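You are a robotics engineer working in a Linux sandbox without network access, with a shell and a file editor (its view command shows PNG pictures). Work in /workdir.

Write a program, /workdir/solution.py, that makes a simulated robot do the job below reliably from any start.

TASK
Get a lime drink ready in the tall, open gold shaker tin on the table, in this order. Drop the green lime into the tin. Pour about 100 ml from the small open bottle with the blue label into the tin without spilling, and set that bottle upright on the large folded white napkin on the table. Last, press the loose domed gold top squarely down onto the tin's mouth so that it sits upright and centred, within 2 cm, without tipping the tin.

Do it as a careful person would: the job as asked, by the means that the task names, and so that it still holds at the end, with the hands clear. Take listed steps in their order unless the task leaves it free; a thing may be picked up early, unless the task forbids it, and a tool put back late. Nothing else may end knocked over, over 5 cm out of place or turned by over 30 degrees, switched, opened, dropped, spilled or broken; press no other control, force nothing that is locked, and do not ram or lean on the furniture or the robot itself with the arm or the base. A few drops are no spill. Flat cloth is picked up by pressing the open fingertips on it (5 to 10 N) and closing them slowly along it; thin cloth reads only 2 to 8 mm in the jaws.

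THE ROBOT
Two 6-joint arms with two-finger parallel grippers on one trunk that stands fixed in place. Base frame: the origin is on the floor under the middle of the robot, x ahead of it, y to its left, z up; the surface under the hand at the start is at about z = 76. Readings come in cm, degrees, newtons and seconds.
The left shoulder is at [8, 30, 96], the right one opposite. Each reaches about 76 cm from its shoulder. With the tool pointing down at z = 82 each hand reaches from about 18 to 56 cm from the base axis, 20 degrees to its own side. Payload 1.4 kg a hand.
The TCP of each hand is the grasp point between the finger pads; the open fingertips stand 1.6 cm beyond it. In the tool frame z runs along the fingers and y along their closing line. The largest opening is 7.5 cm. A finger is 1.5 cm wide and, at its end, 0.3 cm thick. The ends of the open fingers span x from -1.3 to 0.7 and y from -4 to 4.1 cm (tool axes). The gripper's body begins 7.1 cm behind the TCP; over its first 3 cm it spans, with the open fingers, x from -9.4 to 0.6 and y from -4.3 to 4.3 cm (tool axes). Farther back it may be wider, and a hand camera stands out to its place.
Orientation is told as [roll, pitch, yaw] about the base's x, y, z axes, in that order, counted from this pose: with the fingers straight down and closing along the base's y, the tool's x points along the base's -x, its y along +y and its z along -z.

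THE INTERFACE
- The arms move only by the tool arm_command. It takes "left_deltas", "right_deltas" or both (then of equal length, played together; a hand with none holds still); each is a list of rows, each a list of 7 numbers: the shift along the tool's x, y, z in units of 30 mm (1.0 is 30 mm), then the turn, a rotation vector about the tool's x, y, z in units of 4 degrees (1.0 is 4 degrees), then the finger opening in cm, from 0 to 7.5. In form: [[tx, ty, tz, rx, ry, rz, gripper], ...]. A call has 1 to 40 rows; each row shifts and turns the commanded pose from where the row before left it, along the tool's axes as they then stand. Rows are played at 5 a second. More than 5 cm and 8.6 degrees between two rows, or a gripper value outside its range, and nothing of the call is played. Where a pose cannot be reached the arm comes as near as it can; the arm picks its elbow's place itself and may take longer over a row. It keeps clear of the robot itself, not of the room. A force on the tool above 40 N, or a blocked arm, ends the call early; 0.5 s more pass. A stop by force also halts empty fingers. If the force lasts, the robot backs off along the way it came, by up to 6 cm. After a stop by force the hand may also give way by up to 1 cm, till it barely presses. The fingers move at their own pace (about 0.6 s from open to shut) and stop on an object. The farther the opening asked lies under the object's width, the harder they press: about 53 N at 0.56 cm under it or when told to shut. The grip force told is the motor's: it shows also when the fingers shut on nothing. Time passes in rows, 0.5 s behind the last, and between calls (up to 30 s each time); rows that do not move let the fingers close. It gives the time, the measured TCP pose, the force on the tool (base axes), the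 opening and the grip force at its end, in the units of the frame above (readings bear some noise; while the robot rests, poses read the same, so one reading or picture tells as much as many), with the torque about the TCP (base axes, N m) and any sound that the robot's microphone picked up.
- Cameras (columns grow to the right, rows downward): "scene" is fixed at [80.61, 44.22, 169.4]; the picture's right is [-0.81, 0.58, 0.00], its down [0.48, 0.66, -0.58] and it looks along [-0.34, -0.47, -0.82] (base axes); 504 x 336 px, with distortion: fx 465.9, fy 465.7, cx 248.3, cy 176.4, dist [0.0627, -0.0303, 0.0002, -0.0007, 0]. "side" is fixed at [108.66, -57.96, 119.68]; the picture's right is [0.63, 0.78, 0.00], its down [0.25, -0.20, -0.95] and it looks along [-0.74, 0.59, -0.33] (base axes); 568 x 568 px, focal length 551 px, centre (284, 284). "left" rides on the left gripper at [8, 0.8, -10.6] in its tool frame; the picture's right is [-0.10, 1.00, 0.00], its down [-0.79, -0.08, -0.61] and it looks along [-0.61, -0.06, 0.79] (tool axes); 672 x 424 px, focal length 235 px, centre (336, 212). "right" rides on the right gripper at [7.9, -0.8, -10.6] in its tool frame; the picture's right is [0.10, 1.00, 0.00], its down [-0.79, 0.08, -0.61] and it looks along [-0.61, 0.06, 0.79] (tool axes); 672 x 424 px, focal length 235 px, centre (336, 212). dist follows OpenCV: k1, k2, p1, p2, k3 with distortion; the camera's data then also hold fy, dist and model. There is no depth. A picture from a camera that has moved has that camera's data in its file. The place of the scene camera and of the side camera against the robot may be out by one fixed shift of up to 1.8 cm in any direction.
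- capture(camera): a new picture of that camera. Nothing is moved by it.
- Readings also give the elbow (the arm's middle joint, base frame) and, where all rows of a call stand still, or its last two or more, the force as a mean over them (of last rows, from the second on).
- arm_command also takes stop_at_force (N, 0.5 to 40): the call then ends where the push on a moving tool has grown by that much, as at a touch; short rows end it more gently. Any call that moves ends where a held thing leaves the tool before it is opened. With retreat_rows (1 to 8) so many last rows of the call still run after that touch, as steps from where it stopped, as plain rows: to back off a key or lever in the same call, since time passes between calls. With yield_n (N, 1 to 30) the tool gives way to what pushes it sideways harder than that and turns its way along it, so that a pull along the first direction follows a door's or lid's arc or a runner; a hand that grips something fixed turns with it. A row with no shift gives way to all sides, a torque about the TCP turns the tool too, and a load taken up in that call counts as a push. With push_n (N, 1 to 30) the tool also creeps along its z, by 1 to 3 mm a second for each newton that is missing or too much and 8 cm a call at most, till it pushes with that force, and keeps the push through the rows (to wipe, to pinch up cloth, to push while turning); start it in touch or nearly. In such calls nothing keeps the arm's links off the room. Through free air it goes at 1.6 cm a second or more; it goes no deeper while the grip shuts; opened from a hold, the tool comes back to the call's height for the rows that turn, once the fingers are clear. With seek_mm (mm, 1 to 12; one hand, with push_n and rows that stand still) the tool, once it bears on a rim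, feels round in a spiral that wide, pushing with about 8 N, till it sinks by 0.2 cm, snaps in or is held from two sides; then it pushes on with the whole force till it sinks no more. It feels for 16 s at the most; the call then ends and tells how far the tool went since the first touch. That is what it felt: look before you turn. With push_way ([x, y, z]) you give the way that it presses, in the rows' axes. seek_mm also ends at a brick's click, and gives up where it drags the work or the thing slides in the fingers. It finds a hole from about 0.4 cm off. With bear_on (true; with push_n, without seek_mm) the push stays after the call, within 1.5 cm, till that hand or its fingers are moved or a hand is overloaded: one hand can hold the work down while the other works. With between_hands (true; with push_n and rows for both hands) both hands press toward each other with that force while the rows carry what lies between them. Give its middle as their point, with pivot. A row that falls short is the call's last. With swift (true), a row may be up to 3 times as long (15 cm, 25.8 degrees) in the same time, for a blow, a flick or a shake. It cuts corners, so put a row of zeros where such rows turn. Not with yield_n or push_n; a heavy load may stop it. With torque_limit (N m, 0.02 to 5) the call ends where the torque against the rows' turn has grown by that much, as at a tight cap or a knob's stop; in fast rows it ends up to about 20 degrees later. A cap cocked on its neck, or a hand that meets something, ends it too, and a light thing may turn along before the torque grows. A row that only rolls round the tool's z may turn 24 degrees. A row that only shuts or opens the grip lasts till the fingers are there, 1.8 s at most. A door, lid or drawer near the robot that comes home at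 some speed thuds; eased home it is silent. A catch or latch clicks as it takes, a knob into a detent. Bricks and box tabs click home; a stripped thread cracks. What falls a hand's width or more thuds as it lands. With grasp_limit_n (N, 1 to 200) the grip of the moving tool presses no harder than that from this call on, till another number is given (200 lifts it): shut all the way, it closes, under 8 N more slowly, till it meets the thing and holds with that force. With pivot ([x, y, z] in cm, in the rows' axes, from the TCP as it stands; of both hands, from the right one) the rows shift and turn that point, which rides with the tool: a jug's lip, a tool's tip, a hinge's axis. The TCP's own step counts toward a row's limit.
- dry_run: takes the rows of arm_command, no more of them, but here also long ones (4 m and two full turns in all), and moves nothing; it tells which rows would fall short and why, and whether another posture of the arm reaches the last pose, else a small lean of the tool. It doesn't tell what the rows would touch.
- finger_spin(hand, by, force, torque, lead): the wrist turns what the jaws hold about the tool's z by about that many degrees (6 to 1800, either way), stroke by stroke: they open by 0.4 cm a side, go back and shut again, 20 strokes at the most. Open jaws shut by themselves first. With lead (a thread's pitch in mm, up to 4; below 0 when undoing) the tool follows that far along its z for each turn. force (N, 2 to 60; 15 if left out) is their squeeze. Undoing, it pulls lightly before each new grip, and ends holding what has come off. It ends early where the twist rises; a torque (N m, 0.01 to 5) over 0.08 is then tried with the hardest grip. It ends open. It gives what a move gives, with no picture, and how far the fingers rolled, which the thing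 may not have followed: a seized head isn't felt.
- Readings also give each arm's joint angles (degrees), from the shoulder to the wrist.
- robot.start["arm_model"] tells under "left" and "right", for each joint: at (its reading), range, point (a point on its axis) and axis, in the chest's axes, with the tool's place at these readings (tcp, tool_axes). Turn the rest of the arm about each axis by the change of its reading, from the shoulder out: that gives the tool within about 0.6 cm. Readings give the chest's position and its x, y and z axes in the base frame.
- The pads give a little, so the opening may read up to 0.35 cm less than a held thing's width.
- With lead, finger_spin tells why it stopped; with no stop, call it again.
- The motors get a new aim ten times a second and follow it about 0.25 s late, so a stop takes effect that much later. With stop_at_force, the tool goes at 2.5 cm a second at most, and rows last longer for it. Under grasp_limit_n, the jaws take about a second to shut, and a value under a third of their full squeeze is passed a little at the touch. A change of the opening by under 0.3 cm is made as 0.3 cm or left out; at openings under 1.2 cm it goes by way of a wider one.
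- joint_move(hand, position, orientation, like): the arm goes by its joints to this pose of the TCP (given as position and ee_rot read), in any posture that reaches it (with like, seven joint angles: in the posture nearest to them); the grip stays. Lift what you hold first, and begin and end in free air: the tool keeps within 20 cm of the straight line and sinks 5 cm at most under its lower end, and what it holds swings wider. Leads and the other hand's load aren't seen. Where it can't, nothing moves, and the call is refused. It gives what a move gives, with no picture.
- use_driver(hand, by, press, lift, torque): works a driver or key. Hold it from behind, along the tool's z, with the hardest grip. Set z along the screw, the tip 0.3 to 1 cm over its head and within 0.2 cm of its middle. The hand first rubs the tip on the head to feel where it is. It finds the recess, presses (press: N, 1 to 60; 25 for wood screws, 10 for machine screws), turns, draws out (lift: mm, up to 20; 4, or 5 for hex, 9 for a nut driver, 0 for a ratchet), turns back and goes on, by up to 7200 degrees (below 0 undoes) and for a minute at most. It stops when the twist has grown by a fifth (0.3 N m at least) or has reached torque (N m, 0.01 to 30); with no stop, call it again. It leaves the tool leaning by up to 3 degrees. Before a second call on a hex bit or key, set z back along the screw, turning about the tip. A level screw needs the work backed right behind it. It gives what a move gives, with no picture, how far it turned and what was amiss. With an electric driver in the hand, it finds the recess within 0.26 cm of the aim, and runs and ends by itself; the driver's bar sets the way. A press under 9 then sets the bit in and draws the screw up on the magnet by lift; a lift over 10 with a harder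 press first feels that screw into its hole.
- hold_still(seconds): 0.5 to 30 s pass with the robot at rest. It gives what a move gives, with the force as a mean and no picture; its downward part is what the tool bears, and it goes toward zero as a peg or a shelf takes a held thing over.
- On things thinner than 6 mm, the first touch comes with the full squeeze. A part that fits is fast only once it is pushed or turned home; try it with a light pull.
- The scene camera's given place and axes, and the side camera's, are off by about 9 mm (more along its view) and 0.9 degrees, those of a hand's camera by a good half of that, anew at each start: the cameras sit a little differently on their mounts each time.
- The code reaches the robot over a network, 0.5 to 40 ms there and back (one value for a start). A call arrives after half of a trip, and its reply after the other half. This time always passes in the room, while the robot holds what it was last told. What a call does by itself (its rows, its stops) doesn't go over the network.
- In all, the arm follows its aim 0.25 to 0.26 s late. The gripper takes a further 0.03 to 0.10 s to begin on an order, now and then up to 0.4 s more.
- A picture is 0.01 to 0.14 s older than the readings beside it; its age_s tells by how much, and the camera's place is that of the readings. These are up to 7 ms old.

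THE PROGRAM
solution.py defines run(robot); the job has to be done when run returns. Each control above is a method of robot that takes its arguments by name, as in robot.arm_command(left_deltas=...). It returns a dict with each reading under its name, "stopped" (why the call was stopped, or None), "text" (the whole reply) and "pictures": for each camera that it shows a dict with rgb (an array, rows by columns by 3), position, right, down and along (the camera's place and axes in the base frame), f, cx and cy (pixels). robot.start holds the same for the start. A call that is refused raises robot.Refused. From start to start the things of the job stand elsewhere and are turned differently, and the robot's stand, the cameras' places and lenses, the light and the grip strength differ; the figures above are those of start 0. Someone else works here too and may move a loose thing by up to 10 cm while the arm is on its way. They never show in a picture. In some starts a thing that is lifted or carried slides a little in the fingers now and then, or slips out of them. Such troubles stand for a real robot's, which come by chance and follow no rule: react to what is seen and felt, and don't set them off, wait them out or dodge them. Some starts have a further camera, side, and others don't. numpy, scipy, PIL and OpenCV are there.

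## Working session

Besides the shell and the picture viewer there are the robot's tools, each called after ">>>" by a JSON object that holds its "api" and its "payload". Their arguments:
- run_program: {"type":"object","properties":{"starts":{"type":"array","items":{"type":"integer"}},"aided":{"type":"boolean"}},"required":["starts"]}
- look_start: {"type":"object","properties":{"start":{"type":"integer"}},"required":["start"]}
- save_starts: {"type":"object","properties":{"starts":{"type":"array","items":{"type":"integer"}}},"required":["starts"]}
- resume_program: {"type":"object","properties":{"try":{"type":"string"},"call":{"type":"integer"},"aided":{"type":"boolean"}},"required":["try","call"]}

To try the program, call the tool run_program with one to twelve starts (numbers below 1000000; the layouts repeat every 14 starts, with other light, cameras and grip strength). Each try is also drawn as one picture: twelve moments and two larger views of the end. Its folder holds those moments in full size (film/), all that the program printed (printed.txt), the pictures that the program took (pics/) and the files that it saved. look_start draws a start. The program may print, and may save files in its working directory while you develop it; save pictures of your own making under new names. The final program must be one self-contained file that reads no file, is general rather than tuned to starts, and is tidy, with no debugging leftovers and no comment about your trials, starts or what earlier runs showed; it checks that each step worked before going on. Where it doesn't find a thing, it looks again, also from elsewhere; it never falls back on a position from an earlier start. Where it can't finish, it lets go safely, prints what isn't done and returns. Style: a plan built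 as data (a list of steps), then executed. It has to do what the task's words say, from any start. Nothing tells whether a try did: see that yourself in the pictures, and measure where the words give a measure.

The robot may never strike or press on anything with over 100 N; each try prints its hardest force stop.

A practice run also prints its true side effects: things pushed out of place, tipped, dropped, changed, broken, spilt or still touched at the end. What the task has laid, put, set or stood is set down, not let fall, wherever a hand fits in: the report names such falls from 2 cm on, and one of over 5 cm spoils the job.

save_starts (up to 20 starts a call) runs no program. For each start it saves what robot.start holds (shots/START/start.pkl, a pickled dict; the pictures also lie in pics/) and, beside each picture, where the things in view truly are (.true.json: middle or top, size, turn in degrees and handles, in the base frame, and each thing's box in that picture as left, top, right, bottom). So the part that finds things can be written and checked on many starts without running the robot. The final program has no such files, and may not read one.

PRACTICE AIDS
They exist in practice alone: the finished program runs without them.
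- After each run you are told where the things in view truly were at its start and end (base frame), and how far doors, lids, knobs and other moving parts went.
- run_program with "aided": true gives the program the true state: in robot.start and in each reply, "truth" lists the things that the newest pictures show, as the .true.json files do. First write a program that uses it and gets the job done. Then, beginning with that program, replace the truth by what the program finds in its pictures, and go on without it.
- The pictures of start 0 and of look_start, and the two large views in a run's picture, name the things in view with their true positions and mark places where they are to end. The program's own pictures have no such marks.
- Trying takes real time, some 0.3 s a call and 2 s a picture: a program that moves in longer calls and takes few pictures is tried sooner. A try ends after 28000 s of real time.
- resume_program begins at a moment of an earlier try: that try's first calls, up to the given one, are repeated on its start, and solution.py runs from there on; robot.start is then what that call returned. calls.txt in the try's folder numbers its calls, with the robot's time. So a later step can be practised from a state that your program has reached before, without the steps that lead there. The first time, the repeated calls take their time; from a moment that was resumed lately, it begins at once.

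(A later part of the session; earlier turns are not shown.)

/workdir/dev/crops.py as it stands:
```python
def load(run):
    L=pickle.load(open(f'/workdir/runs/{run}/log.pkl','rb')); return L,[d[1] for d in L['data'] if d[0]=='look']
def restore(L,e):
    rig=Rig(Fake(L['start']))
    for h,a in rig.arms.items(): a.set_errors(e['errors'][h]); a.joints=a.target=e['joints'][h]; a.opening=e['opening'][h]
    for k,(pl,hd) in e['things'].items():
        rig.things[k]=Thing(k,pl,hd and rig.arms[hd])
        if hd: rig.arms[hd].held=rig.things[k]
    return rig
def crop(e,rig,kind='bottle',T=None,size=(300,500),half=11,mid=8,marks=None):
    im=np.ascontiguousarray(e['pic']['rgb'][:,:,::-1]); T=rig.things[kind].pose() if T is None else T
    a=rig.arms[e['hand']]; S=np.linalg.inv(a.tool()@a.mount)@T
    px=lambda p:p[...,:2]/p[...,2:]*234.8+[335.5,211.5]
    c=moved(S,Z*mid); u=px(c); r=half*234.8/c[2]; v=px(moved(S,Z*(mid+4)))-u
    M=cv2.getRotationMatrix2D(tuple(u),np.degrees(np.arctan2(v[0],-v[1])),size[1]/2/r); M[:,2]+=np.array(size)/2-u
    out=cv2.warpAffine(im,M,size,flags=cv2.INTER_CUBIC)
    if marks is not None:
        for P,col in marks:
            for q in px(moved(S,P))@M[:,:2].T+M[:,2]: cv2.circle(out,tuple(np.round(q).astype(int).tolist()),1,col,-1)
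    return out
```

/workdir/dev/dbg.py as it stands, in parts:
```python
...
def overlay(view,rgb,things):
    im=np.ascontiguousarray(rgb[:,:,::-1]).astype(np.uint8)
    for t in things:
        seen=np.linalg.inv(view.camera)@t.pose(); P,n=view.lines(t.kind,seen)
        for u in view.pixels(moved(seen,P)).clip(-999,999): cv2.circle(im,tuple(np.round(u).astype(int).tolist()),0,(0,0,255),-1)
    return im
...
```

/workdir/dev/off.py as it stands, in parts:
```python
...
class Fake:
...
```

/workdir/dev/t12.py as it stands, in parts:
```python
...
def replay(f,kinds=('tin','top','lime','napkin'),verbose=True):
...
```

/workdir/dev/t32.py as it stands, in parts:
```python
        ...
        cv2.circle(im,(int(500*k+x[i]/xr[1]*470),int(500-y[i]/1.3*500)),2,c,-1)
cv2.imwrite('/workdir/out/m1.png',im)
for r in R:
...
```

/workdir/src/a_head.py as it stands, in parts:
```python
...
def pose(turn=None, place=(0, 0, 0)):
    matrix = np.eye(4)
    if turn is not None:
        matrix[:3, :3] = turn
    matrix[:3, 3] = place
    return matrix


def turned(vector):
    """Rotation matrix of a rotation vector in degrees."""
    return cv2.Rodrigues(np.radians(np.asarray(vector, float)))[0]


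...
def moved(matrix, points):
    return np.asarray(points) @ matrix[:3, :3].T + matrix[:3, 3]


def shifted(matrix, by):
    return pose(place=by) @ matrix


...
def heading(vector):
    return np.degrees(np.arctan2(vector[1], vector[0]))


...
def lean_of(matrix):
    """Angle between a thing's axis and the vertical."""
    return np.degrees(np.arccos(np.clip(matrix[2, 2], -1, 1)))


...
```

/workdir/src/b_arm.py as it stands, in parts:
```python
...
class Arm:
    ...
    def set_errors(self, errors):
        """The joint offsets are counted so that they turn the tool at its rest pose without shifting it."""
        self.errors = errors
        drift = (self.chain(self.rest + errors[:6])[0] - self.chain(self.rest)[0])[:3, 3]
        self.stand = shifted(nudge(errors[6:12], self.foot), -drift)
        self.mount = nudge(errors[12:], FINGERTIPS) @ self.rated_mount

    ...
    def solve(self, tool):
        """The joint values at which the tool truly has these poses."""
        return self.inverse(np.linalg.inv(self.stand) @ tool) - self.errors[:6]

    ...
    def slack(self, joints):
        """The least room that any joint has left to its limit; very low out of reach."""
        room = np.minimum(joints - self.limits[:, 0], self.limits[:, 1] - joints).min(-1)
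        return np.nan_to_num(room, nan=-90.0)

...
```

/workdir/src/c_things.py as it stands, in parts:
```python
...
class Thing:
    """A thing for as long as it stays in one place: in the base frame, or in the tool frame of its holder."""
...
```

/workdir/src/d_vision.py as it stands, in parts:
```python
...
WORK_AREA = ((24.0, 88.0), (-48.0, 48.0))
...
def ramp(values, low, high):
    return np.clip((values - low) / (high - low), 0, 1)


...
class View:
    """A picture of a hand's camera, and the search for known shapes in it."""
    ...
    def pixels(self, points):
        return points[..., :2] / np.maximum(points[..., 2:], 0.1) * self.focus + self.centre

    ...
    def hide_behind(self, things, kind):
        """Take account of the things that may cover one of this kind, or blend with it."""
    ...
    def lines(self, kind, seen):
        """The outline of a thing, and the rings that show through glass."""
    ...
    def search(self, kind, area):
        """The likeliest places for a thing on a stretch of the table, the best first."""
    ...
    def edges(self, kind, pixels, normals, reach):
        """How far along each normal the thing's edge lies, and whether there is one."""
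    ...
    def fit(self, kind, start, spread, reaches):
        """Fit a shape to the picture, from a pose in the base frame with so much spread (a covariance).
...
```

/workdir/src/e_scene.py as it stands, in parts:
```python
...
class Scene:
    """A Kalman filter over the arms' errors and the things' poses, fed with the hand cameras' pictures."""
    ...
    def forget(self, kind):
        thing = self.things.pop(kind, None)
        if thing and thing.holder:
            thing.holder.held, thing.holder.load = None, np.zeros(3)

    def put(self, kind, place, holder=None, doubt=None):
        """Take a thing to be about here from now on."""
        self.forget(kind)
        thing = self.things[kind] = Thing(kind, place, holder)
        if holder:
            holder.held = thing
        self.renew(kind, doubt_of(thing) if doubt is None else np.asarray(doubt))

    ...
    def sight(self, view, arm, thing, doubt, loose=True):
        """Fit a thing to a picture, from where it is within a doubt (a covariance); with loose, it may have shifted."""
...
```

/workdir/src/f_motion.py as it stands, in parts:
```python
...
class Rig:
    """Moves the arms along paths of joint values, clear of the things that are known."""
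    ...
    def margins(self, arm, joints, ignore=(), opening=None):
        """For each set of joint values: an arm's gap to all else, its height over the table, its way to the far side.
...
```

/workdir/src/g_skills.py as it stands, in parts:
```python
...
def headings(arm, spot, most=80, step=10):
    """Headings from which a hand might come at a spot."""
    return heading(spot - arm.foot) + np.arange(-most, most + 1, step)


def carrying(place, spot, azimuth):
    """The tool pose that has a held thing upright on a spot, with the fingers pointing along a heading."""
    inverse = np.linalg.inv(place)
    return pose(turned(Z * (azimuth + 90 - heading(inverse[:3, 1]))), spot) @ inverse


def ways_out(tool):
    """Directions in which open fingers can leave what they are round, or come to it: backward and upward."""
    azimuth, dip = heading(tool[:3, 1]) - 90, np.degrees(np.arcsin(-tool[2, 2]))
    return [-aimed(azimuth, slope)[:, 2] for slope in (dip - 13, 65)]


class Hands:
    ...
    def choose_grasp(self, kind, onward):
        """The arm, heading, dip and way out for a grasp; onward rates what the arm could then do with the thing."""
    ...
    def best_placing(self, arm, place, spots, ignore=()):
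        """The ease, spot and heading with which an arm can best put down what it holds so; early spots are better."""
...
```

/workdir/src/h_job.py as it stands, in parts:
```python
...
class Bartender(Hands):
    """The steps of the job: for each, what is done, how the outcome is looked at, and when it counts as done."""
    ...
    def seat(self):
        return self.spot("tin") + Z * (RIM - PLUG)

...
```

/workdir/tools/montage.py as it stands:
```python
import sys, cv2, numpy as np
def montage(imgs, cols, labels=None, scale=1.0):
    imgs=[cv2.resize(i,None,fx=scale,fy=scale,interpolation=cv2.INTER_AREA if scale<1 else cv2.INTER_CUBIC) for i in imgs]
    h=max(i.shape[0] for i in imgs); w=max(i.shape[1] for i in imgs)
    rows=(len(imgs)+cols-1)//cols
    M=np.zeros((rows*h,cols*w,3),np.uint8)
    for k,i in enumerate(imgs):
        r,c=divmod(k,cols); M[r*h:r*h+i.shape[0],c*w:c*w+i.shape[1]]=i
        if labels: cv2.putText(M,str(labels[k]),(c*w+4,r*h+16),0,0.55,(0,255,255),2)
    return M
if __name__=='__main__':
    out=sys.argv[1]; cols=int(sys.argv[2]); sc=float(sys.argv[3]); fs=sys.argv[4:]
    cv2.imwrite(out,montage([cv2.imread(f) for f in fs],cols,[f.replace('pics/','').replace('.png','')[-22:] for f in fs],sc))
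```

View /workdir/out/a.png

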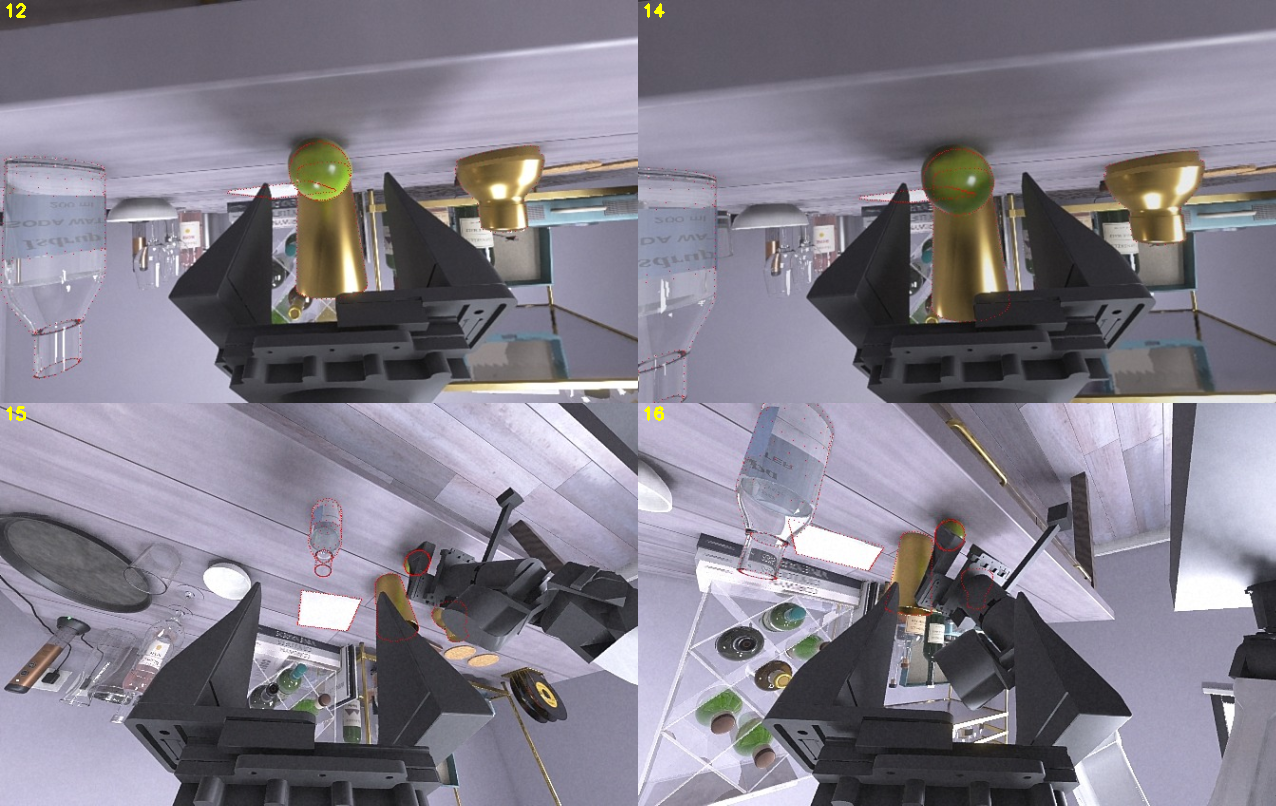

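View /workdir/out/b.png

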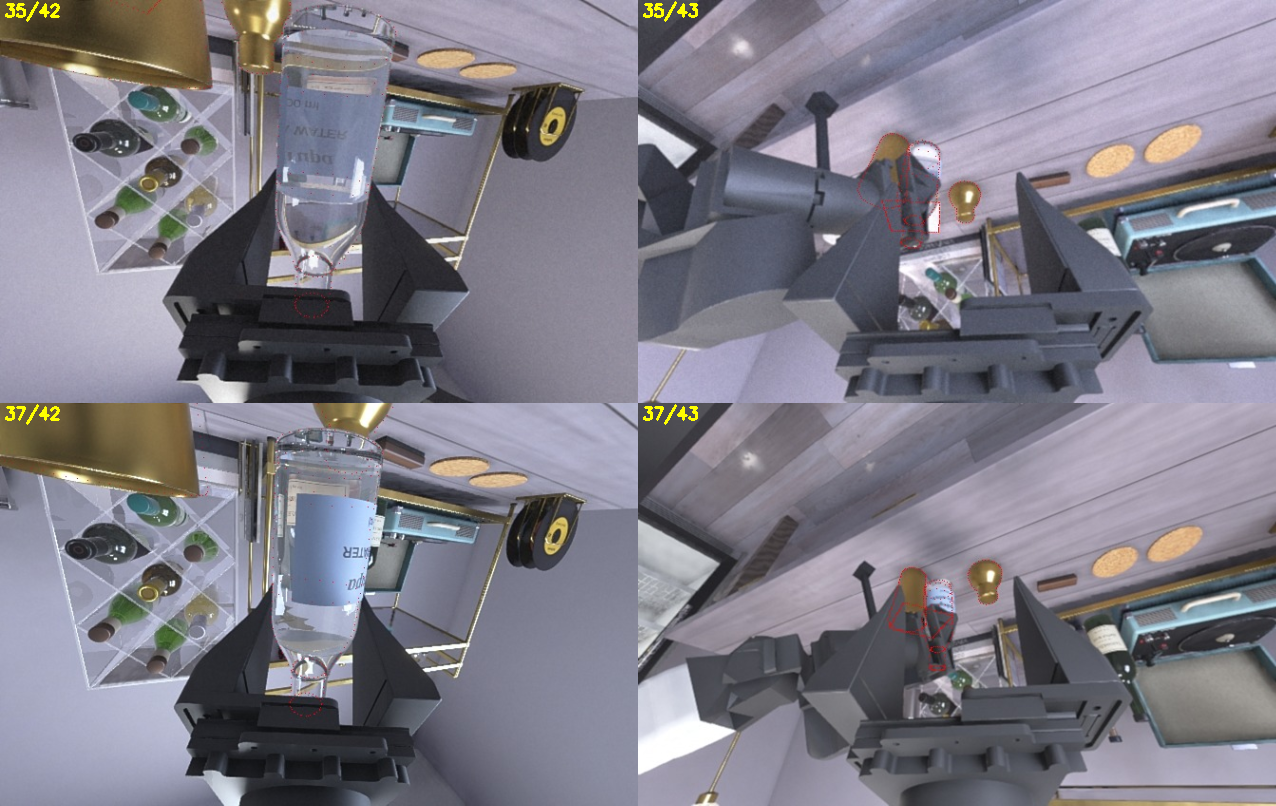

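```bash
cd /workdir && cat dev/off.py; cat dev/sim.py
```

```text
import sys,glob,pickle; sys.path[:0]=['/workdir/tools','/workdir/dev']
from montage import montage
for f in sorted(glob.glob('/workdir/src/*.py'))+['/workdir/dev/dbg.py']:
    exec(compile(open(f).read(),f,'exec'))
class Fake:
    def __init__(s,start): s.start=start
"""Kinematic stand-in for the robot, to try the planning on many layouts."""
exec(open('/workdir/dev/off.py').read()); exec(open('/workdir/dev/crops.py').read())
import io,contextlib,traceback
START=pickle.load(open('/workdir/out/levels.pkl','rb'))[0]['L']['start'] if not glob.glob('/workdir/out/start.pkl') else pickle.load(open('/workdir/out/start.pkl','rb'))
pickle.dump(START,open('/workdir/out/start.pkl','wb')) if not glob.glob('/workdir/out/start.pkl') else None
LAY=pickle.load(open('/workdir/out/lay.pkl','rb')); KINDS=['lime','tin','bottle','napkin','top']
class Quiet:
    log=[]
    def say(s,*a):
        if a[0] in('grasp','stance','TROUBLE'): s.log.append(' '.join(str(x) for x in a))
    def __getattr__(s,n): return lambda *a,**k:None
DEBUG=Quiet(); STAT={}
def send(self,arm,rows,**o):
    arm.joints=arm.target; self.time=getattr(self,'time',0)+0.2*len(rows)+0.5
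    if 'grasp_limit_n' in o:
        if arm.grip>0: arm.opening=arm.grip; self.thuds+=1
        else:
            k=min(GRASPS,key=lambda k:np.linalg.norm(self.things[k].pose()[:3,3]+Z*GRASPS[k].height-arm.tool()[:3,3]) if k in self.things else 99); arm.opening=np.mean(GRASPS[k].widths)
def rows(self,arm,path,pace):
    path=np.vstack([arm.target,path]); t=arm.chain(path)[0][:,:3,3]; arm.target=path[-1]
    return [0]*(int(1.5*np.linalg.norm(np.diff(t,axis=0),axis=1).sum()/pace)+2)
def look(self,arm,kinds):
    cam=arm.tool()@arm.mount; seen=[]; other=self.rig.other(arm); balls,r=arm_balls(other,other.joints,bare=True); STAT['looks']=STAT.get('looks',0)+1
    for k in kinds:
        if k not in self.things and k not in WORLD: continue
        if k in self.things and self.things[k].holder: seen+=[k]*(k!='bottle'); continue
        T=self.things[k].place if k in self.things else WORLD[k]
        R=7 if k=='napkin' else 3
        P=T[:3,3]+np.array([(R,0,0),(-R,0,0),(0,R,0),(0,-R,0)]*2)+Z*np.repeat([.1,.9],4)[:,None]*SHAPES[k].height
        p=moved(np.linalg.inv(cam),P); ok=(p[:,2]>1)&(abs(p[:,0]/p[:,2])<1.4)&(abs(p[:,1]/p[:,2])<.88)
        S=np.linspace(cam[:3,3],P,25)[1:-2]; ok&=~((self.rig.gap(S,(k,'table'))<0)|(np.linalg.norm(S[:,:,None]-balls,axis=-1)<r).any(-1)).any(0)
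        if ok.mean()>=(.5 if self.known_ok(k) else .75) and (k!='bottle' or np.linalg.norm(p.mean(0))<48):
            seen.append(k)
            if k not in self.things: self.put(k,WORLD.pop(k))
            self.things[k].lost=False
    return None,seen
Scene.known_ok=lambda s,k:k in s.things and not s.things[k].lost
Rig.send,Rig.rows,Scene.look=send,rows,look; Rig.wait=lambda s,t:None
surface_evidence=lambda v,p:np.exp(-(HEIGHTS-8.2)**2); waterline_evidence=lambda v,p:HEIGHTS*0
def trial(xy,seed=0):
    global WORLD
    rng=np.random.default_rng(seed); WORLD={k:pose(turned(Z*rng.uniform(0,360)*bool(SHAPES[k].twist)),[*p,76]) for k,p in zip(KINDS,xy)}
    DEBUG.log=[]; STAT.clear(); job=Bartender(Fake(START)); t0=time.process_time(); ok=True
    for a in job.arms: a.set_errors(rng.normal(size=18)*ARM_DOUBT*(seed>0))
    with contextlib.redirect_stdout(io.StringIO()):
        try:
            for step in PLAN:
                if not carry_out(step,job): ok=False; job.give_up(); DEBUG.log.append('GAVE UP held=%s'%[a.held and a.held.kind for a in job.arms]); break
        except Exception: ok=False; DEBUG.log.append(traceback.format_exc())
    return ok,list(DEBUG.log),round(time.process_time()-t0,1),round(job.rig.time),STAT['looks']
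def shaken(lay,seed):
    rng=np.random.default_rng(seed); xy=np.array(LAY[lay],float)
    for _ in range(999):
        k=rng.choice([0,1,2,4]); a=rng.uniform(0,360); n=xy[k]+level(a)[:2]*rng.uniform(4,10); R=np.array([2.9,4.2,2.7,9,4.3])
        if all(np.linalg.norm(n-xy[j])>R[k]+R[j]+2.5 for j in range(5) if j!=k) and 30<n[0]<68 and abs(n[1])<36: xy[k]=n; return xy,KINDS[k]
def one(a):
    lay,seed,mv=a; xy,k=shaken(lay,seed) if mv else (LAY[lay],'')
    return (a,k,np.round(xy,0).tolist())+trial(xy,seed)
if __name__=='__main__':
    from multiprocessing import Pool
    mv=int(sys.argv[1]); seeds=eval(sys.argv[2]); lays=eval(sys.argv[3]) if len(sys.argv)>3 else range(14); verbose=len(sys.argv)>4; n=bad=0
    with Pool(2) as p:
        for a,k,xy,ok,log,cpu,t,looks in p.imap(one,[(l,s*14+l if s else 0,mv) for s in seeds for l in lays]):
            n+=1; bad+=not ok; tr=[x for x in log if not x.startswith(('grasp','stance'))]
            if verbose: print(a,ok,cpu,t,looks,' | '.join(log))
            elif tr: print(a,k,xy,ok,cpu,t,' | '.join(dict.fromkeys(tr)))
    print(n,'tried',bad,'failed')
```

```bash
cd /workdir && cat dev/crops.py; cat > dev/replay.py <<'E'
exec(open('/workdir/dev/off.py').read())
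def frames(run):
    """yield (entry, rig, scene, arm, view) for every look of a logged try, in the state after that look"""
    L=pickle.load(open(f'/workdir/runs/{run}/log.pkl','rb')); rig=Rig(Fake(L['start'])); scene=Scene(rig); scene.tried=[]
    def at(e):
        for h,a in rig.arms.items(): a.set_errors(e['errors'][h]); a.joints=a.target=e['joints'][h]; a.opening=e['opening'][h]; a.held=None
        rig.things.clear()
        for k,(pl,hd) in e['things'].items(): scene.put(k,pl,hd and rig.arms[hd])
        scene.spread=e['spread'].copy(); arm=rig.arms[e['hand']]
        return e,rig,scene,arm,View(e['pic'],arm,rig.arms.values())
    looks={d[1]['n']:d[1] for d in L['data'] if d[0]=='look'}
    for h in rig.arms: at(next(e for e in looks.values() if e['hand']==h))
    return looks,at
E
cat > dev/t34.py <<'E'
exec(open('/workdir/dev/replay.py').read())
looks,at=frames('027_start36'); ims=[]
for n in (12,14,18):
    e,rig,scene,arm,view=at(looks[n]); view.hide_behind(scene.things.values(),'lime')
    seen=np.linalg.inv(view.camera)@scene.things['lime'].pose(); P,N=view.lines('lime',seen); px=view.pixels(moved(seen,P))
    off,found=view.edges('lime',px,N,2); c=px.mean(0).astype(int); sl=np.s_[c[1]-55:c[1]+55,c[0]-55:c[0]+55]
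    a=cv2.resize(e['pic']['rgb'][sl][:,:,::-1],None,fx=4,fy=4); b=cv2.resize(np.dstack([view.cue['lime'][sl]*255]*3).astype(np.uint8),None,fx=4,fy=4)
    for p,nn,o,f in zip(px,N,off,found):
        q=((p+nn*o-c+55.5)*4).astype(int); cv2.circle(b,tuple(q.tolist()),2,(0,255,0) if f and abs(o)<1.6 else (255,0,0) if f else (0,0,255),-1)
    ims+=[a,b]
cv2.imwrite('out/m1.png',np.vstack([np.hstack(ims[0::2]),np.hstack(ims[1::2])]))
E
python3 dev/t34.py
```

```text
def load(run):
    L=pickle.load(open(f'/workdir/runs/{run}/log.pkl','rb')); return L,[d[1] for d in L['data'] if d[0]=='look']
def restore(L,e):
    rig=Rig(Fake(L['start']))
    for h,a in rig.arms.items(): a.set_errors(e['errors'][h]); a.joints=a.target=e['joints'][h]; a.opening=e['opening'][h]
    for k,(pl,hd) in e['things'].items():
        rig.things[k]=Thing(k,pl,hd and rig.arms[hd])
        if hd: rig.arms[hd].held=rig.things[k]
    return rig
def crop(e,rig,kind='bottle',T=None,size=(300,500),half=11,mid=8,marks=None):
    im=np.ascontiguousarray(e['pic']['rgb'][:,:,::-1]); T=rig.things[kind].pose() if T is None else T
    a=rig.arms[e['hand']]; S=np.linalg.inv(a.tool()@a.mount)@T
    px=lambda p:p[...,:2]/p[...,2:]*234.8+[335.5,211.5]
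    c=moved(S,Z*mid); u=px(c); r=half*234.8/c[2]; v=px(moved(S,Z*(mid+4)))-u
    M=cv2.getRotationMatrix2D(tuple(u),np.degrees(np.arctan2(v[0],-v[1])),size[1]/2/r); M[:,2]+=np.array(size)/2-u
    out=cv2.warpAffine(im,M,size,flags=cv2.INTER_CUBIC)
    if marks is not None:
        for P,col in marks:
            for q in px(moved(S,P))@M[:,:2].T+M[:,2]: cv2.circle(out,tuple(np.round(q).astype(int).tolist()),1,col,-1)
    return out
```

View /workdir/out/m1.png

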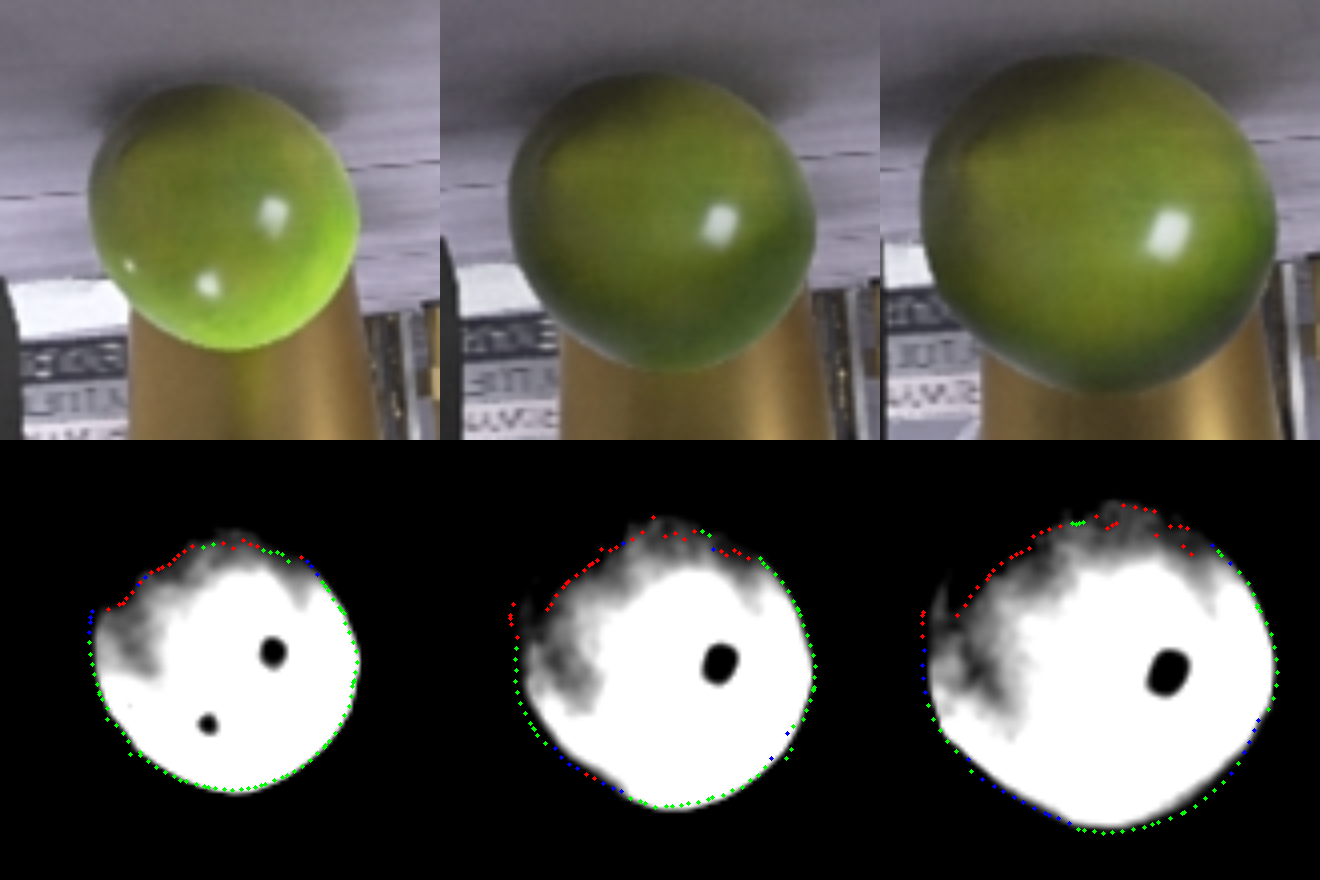

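```bash
cd /workdir && cat > dev/t35.py <<'E'
exec(open('/workdir/dev/replay.py').read())
import os
from multiprocessing import Pool
VAR=[(0.2,0.4,0.02,0.1),(0.2,0.4,-0.04,0.06),(0.12,0.32,-0.04,0.06),(0.1,0.3,-0.07,0.03),(0.12,0.32,-0.02,0.06)]
def one(run):
    looks,at=frames(run); out=[]
    for n,e in looks.items():
        if 'lime' not in e['things'] or e['things']['lime'][1]: continue
        e,rig,scene,arm,view=at(e); view.hide_behind(scene.things.values(),'lime')
        r,g,b=np.moveaxis(np.log(view.colour+8)-arm.tint,-1,0); warm=(r+g)/2-b; gr=cv2.GaussianBlur(g-r,(0,0),0.8); row=[]
        t=scene.things['lime']; sl=scene.slots['lime']
        for w0,w1,g0,g1 in VAR:
            view.cue['lime']=ramp(warm,w0,w1)*ramp(gr,g0,g1)
            s=scene.sight(view,arm,t,scene.spread[sl,sl],loose=False)
            if s is None or s.support<0.5*s.match: break
            fp=0
            if n in(1,2,3,4,5,6):
                for pl in view.search('lime',WORK_AREA):
                    o=scene.sight(view,arm,Thing('lime',pl),0)
                    if o and np.linalg.norm((view.camera@o.seen-t.place)[:3,3])>4: fp=max(fp,o.support)
            row.append((s.match,fp))
        else: out.append(row)
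    return out
runs=[os.path.basename(p) for p in sorted(glob.glob('/workdir/runs/02[467]_*'))]
with Pool(2) as p: R=np.array(sum(p.map(one,runs),[]))
print(R.shape)
for k,v in enumerate(VAR): print(v,np.percentile(R[:,k,0],[0,2,5,10,25,50]),'false',np.sort(R[:,k,1])[-5:])
E
time OMP_NUM_THREADS=1 python3 dev/t35.py
```

```text
(393, 5, 2)
(0.2, 0.4, 0.02, 0.1) [0.51 0.56 0.63 0.68 0.79 0.91] false [0. 0. 0. 0. 0.]
(0.2, 0.4, -0.04, 0.06) [0.53 0.61 0.66 0.68 0.79 0.91] false [0. 0. 0. 0. 0.]
(0.12, 0.32, -0.04, 0.06) [0.54 0.61 0.65 0.68 0.79 0.93] false [0.  0.  0.  0.  0.4]
(0.1, 0.3, -0.07, 0.03) [0.54 0.62 0.66 0.68 0.79 0.92] false [0.   0.   0.   0.   0.45]
(0.12, 0.32, -0.02, 0.06) [0.54 0.61 0.64 0.68 0.79 0.93] false [0.  0.  0.  0.  0.4]
real	2m41.444s
user	5m10.358s
sys	0m2.963s
```

```bash
cd /workdir && cat > dev/t36.py <<'E'
exec(open('/workdir/dev/replay.py').read())
looks,at=frames('027_start32')
def job_at(n):
    e,rig,scene,arm,view=at(looks[n]); job=Bartender(rig.robot); job.rig,job.scene,job.things,job.arms=rig,scene,rig.things,list(rig.arms.values()); return job
job=job_at(71); print({h:a.errors[:6] for h,a in job.rig.arms.items()}); print(job.arms[0].limits.T, job.arms[0].foot)
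def onward(arm,place):
    r=job.best_placing(arm,place,[job.seat()],("top",)); print(arm.hand,round(lean_of(place)),r[0].round(2),r[2].round()); return r[0]
print(job.choose_grasp('top',onward)[1:])
job=job_at(83); arm=job.arms[0]; print(lean_of(arm.held.place)); onward(arm,arm.held.place)
for az in headings(arm,job.seat(),70,10):
    T=carrying(arm.held.place,job.seat(),az); S=np.array([shifted(T,Z*h) for h in (6,3,0)]+[shifted(T,ways_out(T)[0]*d) for d in (2,4,8)]); J=arm.solve(S)
    print(round(az),arm.slack(J),job.rig.margins(arm,J,('table','load','arm'),7.5)[:,0],J[0])
E
python3 dev/t36.py
```

```text
{'left': array([ 0.4 ,  0.92, -0.63, -1.42,  0.7 ,  0.45]), 'right': array([-0.17,  0.05,  0.41, -3.9 ,  1.24,  0.3 ])}
[[-100.    -88.     23.76  -88.    -88.   -118.  ]
 [ 100.    118.    175.     88.     88.    118.  ]] [ 6.   29.99 95.98]
left 140 4.48 -35.0
left 130 4.48 -40.0
left 122 4.48 -40.0
left 115 4.48 -40.0
right 122 4.49 31.0
right 115 4.49 31.0
(np.float64(-19.415607342323728), 50, array([-0.75,  0.27,  0.6 ]))
142.05021685304945
left 142 -inf -110.0
-110 [-90. -90. -90. -90. -90. -90.] [-99. -99. -99. -99. -99. -99.] [-32.56    nan    nan    nan -38.27  73.7 ]
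-100 [-90. -90. -90. -90. -90. -90.] [-99. -99. -99. -99. -99. -99.] [-32.88    nan    nan    nan -35.9   61.21]
-90 [-90. -90. -90. -90. -90. -90.] [-99. -99. -99. -99. -99. -99.] [-33.41    nan    nan    nan -32.28  49.37]
-80 [-90.   -90.     6.87  10.63  12.9   13.98] [-99.   -99.     6.31   7.57   8.83  10.4 ] [-34.14    nan    nan    nan -27.57  38.32]
-70 [-90.     0.71  19.87  23.63  26.46  25.91] [-99.     8.29   6.31   7.57   8.83   9.65] [-35.05    nan    nan    nan -22.01  28.04]
-60 [-90.    13.64  26.62  30.69  33.95  33.12] [-99.     8.77   6.31   7.57   8.83   8.94] [-36.11    nan    nan    nan -15.79  18.4 ]
-50 [-90.    18.95  30.31  34.6   38.12  37.26] [-99.     9.31   6.31   7.57   8.83   8.31] [-37.28    nan    nan    nan  -9.15   9.22]
-40 [-0.37 20.85 31.72 36.08 39.69 38.79] [8.14 9.06 6.31 7.57 8.83 7.78] [-38.52  50.49  23.39  69.14  -2.28   0.29]
-30 [-3.81 19.97 31.06 35.35 38.88 37.85] [8.22 7.91 6.31 7.19 7.11 7.39] [-39.78  52.18  19.95  71.29   4.62  -8.62]
-20 [-90.    16.06  28.24  32.3   35.57  34.37] [-99.     6.82   6.31   5.76   5.34   5.43] [-41.      nan    nan    nan  11.35 -17.71]
-10 [-90.     7.15  22.74  26.43  29.26  28.03] [-99.     5.85   5.43   4.45   3.67   3.11] [-42.12    nan    nan    nan  17.69 -27.19]
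0 [-90.   -90.    12.8   16.07  18.25  17.78] [-99.   -99.     4.48   3.39   2.22   0.93] [-43.12    nan    nan    nan  23.45 -37.25]
10 [-90. -90. -90. -90. -90. -90.] [-99. -99. -99. -99. -99. -99.] [-43.95    nan    nan    nan  28.39 -48.04]
20 [-90. -90. -90. -90. -90. -90.] [-99. -99. -99. -99. -99. -99.] [-44.59    nan    nan    nan  32.31 -59.59]
30 [-90. -90. -90. -90. -90. -90.] [-99. -99. -99. -99. -99. -99.] [-45.02    nan    nan    nan  35.02 -71.82]
```

```bash
cd /workdir && cat > dev/t37.py <<'E'
exec(open('/workdir/dev/replay.py').read())
looks,at=frames('027_start36'); ims=[]
print([t for t in looks[118]['truth'] if t['name']=='shaker top'])
for n in range(114,128):
    e,rig,scene,arm,view=at(looks[n]); scene.forget('top'); view.hide_behind(scene.things.values(),'top'); best=None
    for az in range(0,360,30):
        T=pose(turned(Z*az)@turned(Y*104),(54.6,15.8,79.4))@pose(place=-4.65*Z)
        s=view.fit('top',T,np.diag([10,10,1,1,1,1.])**2,(14,10,7,5,3,2,2))
        if s and (not best or s.support>best.support): best=s
    if best:
        W=view.camera@best.seen; print(n,round(best.support,2),round(best.match,2),'lean',lean_of(W).round(1),'head',heading(W[:3,2]).round(1),'mid',moved(W,4.65*Z),'cap',moved(W,7.6*Z))
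        ims.append(overlay(view,e['pic']['rgb'],[Thing('top',W)]))
cv2.imwrite('out/m1.png',montage(ims[:6],3,list(range(6)),0.7))
E
python3 dev/t37.py
```

```text
[{'name': 'shaker top', 'centre': [54.6, 15.8, 79.4], 'size': [8.6, 8.4, 9.3], 'yaw': 174.0, 'tilt': 104, 'foot_top_z': [72.5, 86.4], 'handles': [[55.0, 12.8, 78.6]]}]
114 0.95 0.95 lean 105.6 head -83.0 mid [54.94 15.73 78.99] cap [55.29 12.91 78.2 ]
115 0.51 1.0 lean 104.3 head -85.1 mid [54.7  16.18 79.23] cap [54.94 13.34 78.51]
116 0.78 0.78 lean 103.9 head -84.5 mid [55.19 15.6  78.96] cap [55.47 12.75 78.25]
117 0.08 0.21 lean 102.4 head -1.5 mid [54.86 15.63 79.58] cap [57.74 15.56 78.95]
118 0.96 0.96 lean 106.0 head -81.4 mid [54.77 15.8  79.39] cap [55.19 13.   78.58]
119 0.62 1.0 lean 104.2 head -85.5 mid [54.61 16.02 79.27] cap [54.83 13.17 78.54]
120 0.93 0.93 lean 105.3 head -83.1 mid [54.85 15.89 79.1 ] cap [55.19 13.07 78.32]
122 0.92 0.92 lean 105.0 head -83.3 mid [55.01 15.61 79.17] cap [55.34 12.78 78.4 ]
123 0.17 0.53 lean 103.3 head -124.5 mid [53.93 16.09 79.38] cap [52.3  13.73 78.7 ]
124 0.83 0.93 lean 100.7 head -89.1 mid [54.8  15.85 79.24] cap [54.85 12.96 78.69]
125 0.8 0.98 lean 104.7 head -83.9 mid [54.68 16.04 79.3 ] cap [54.98 13.2  78.56]
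126 0.83 0.86 lean 105.5 head -85.1 mid [54.78 15.73 79.3 ] cap [55.02 12.9  78.51]
```

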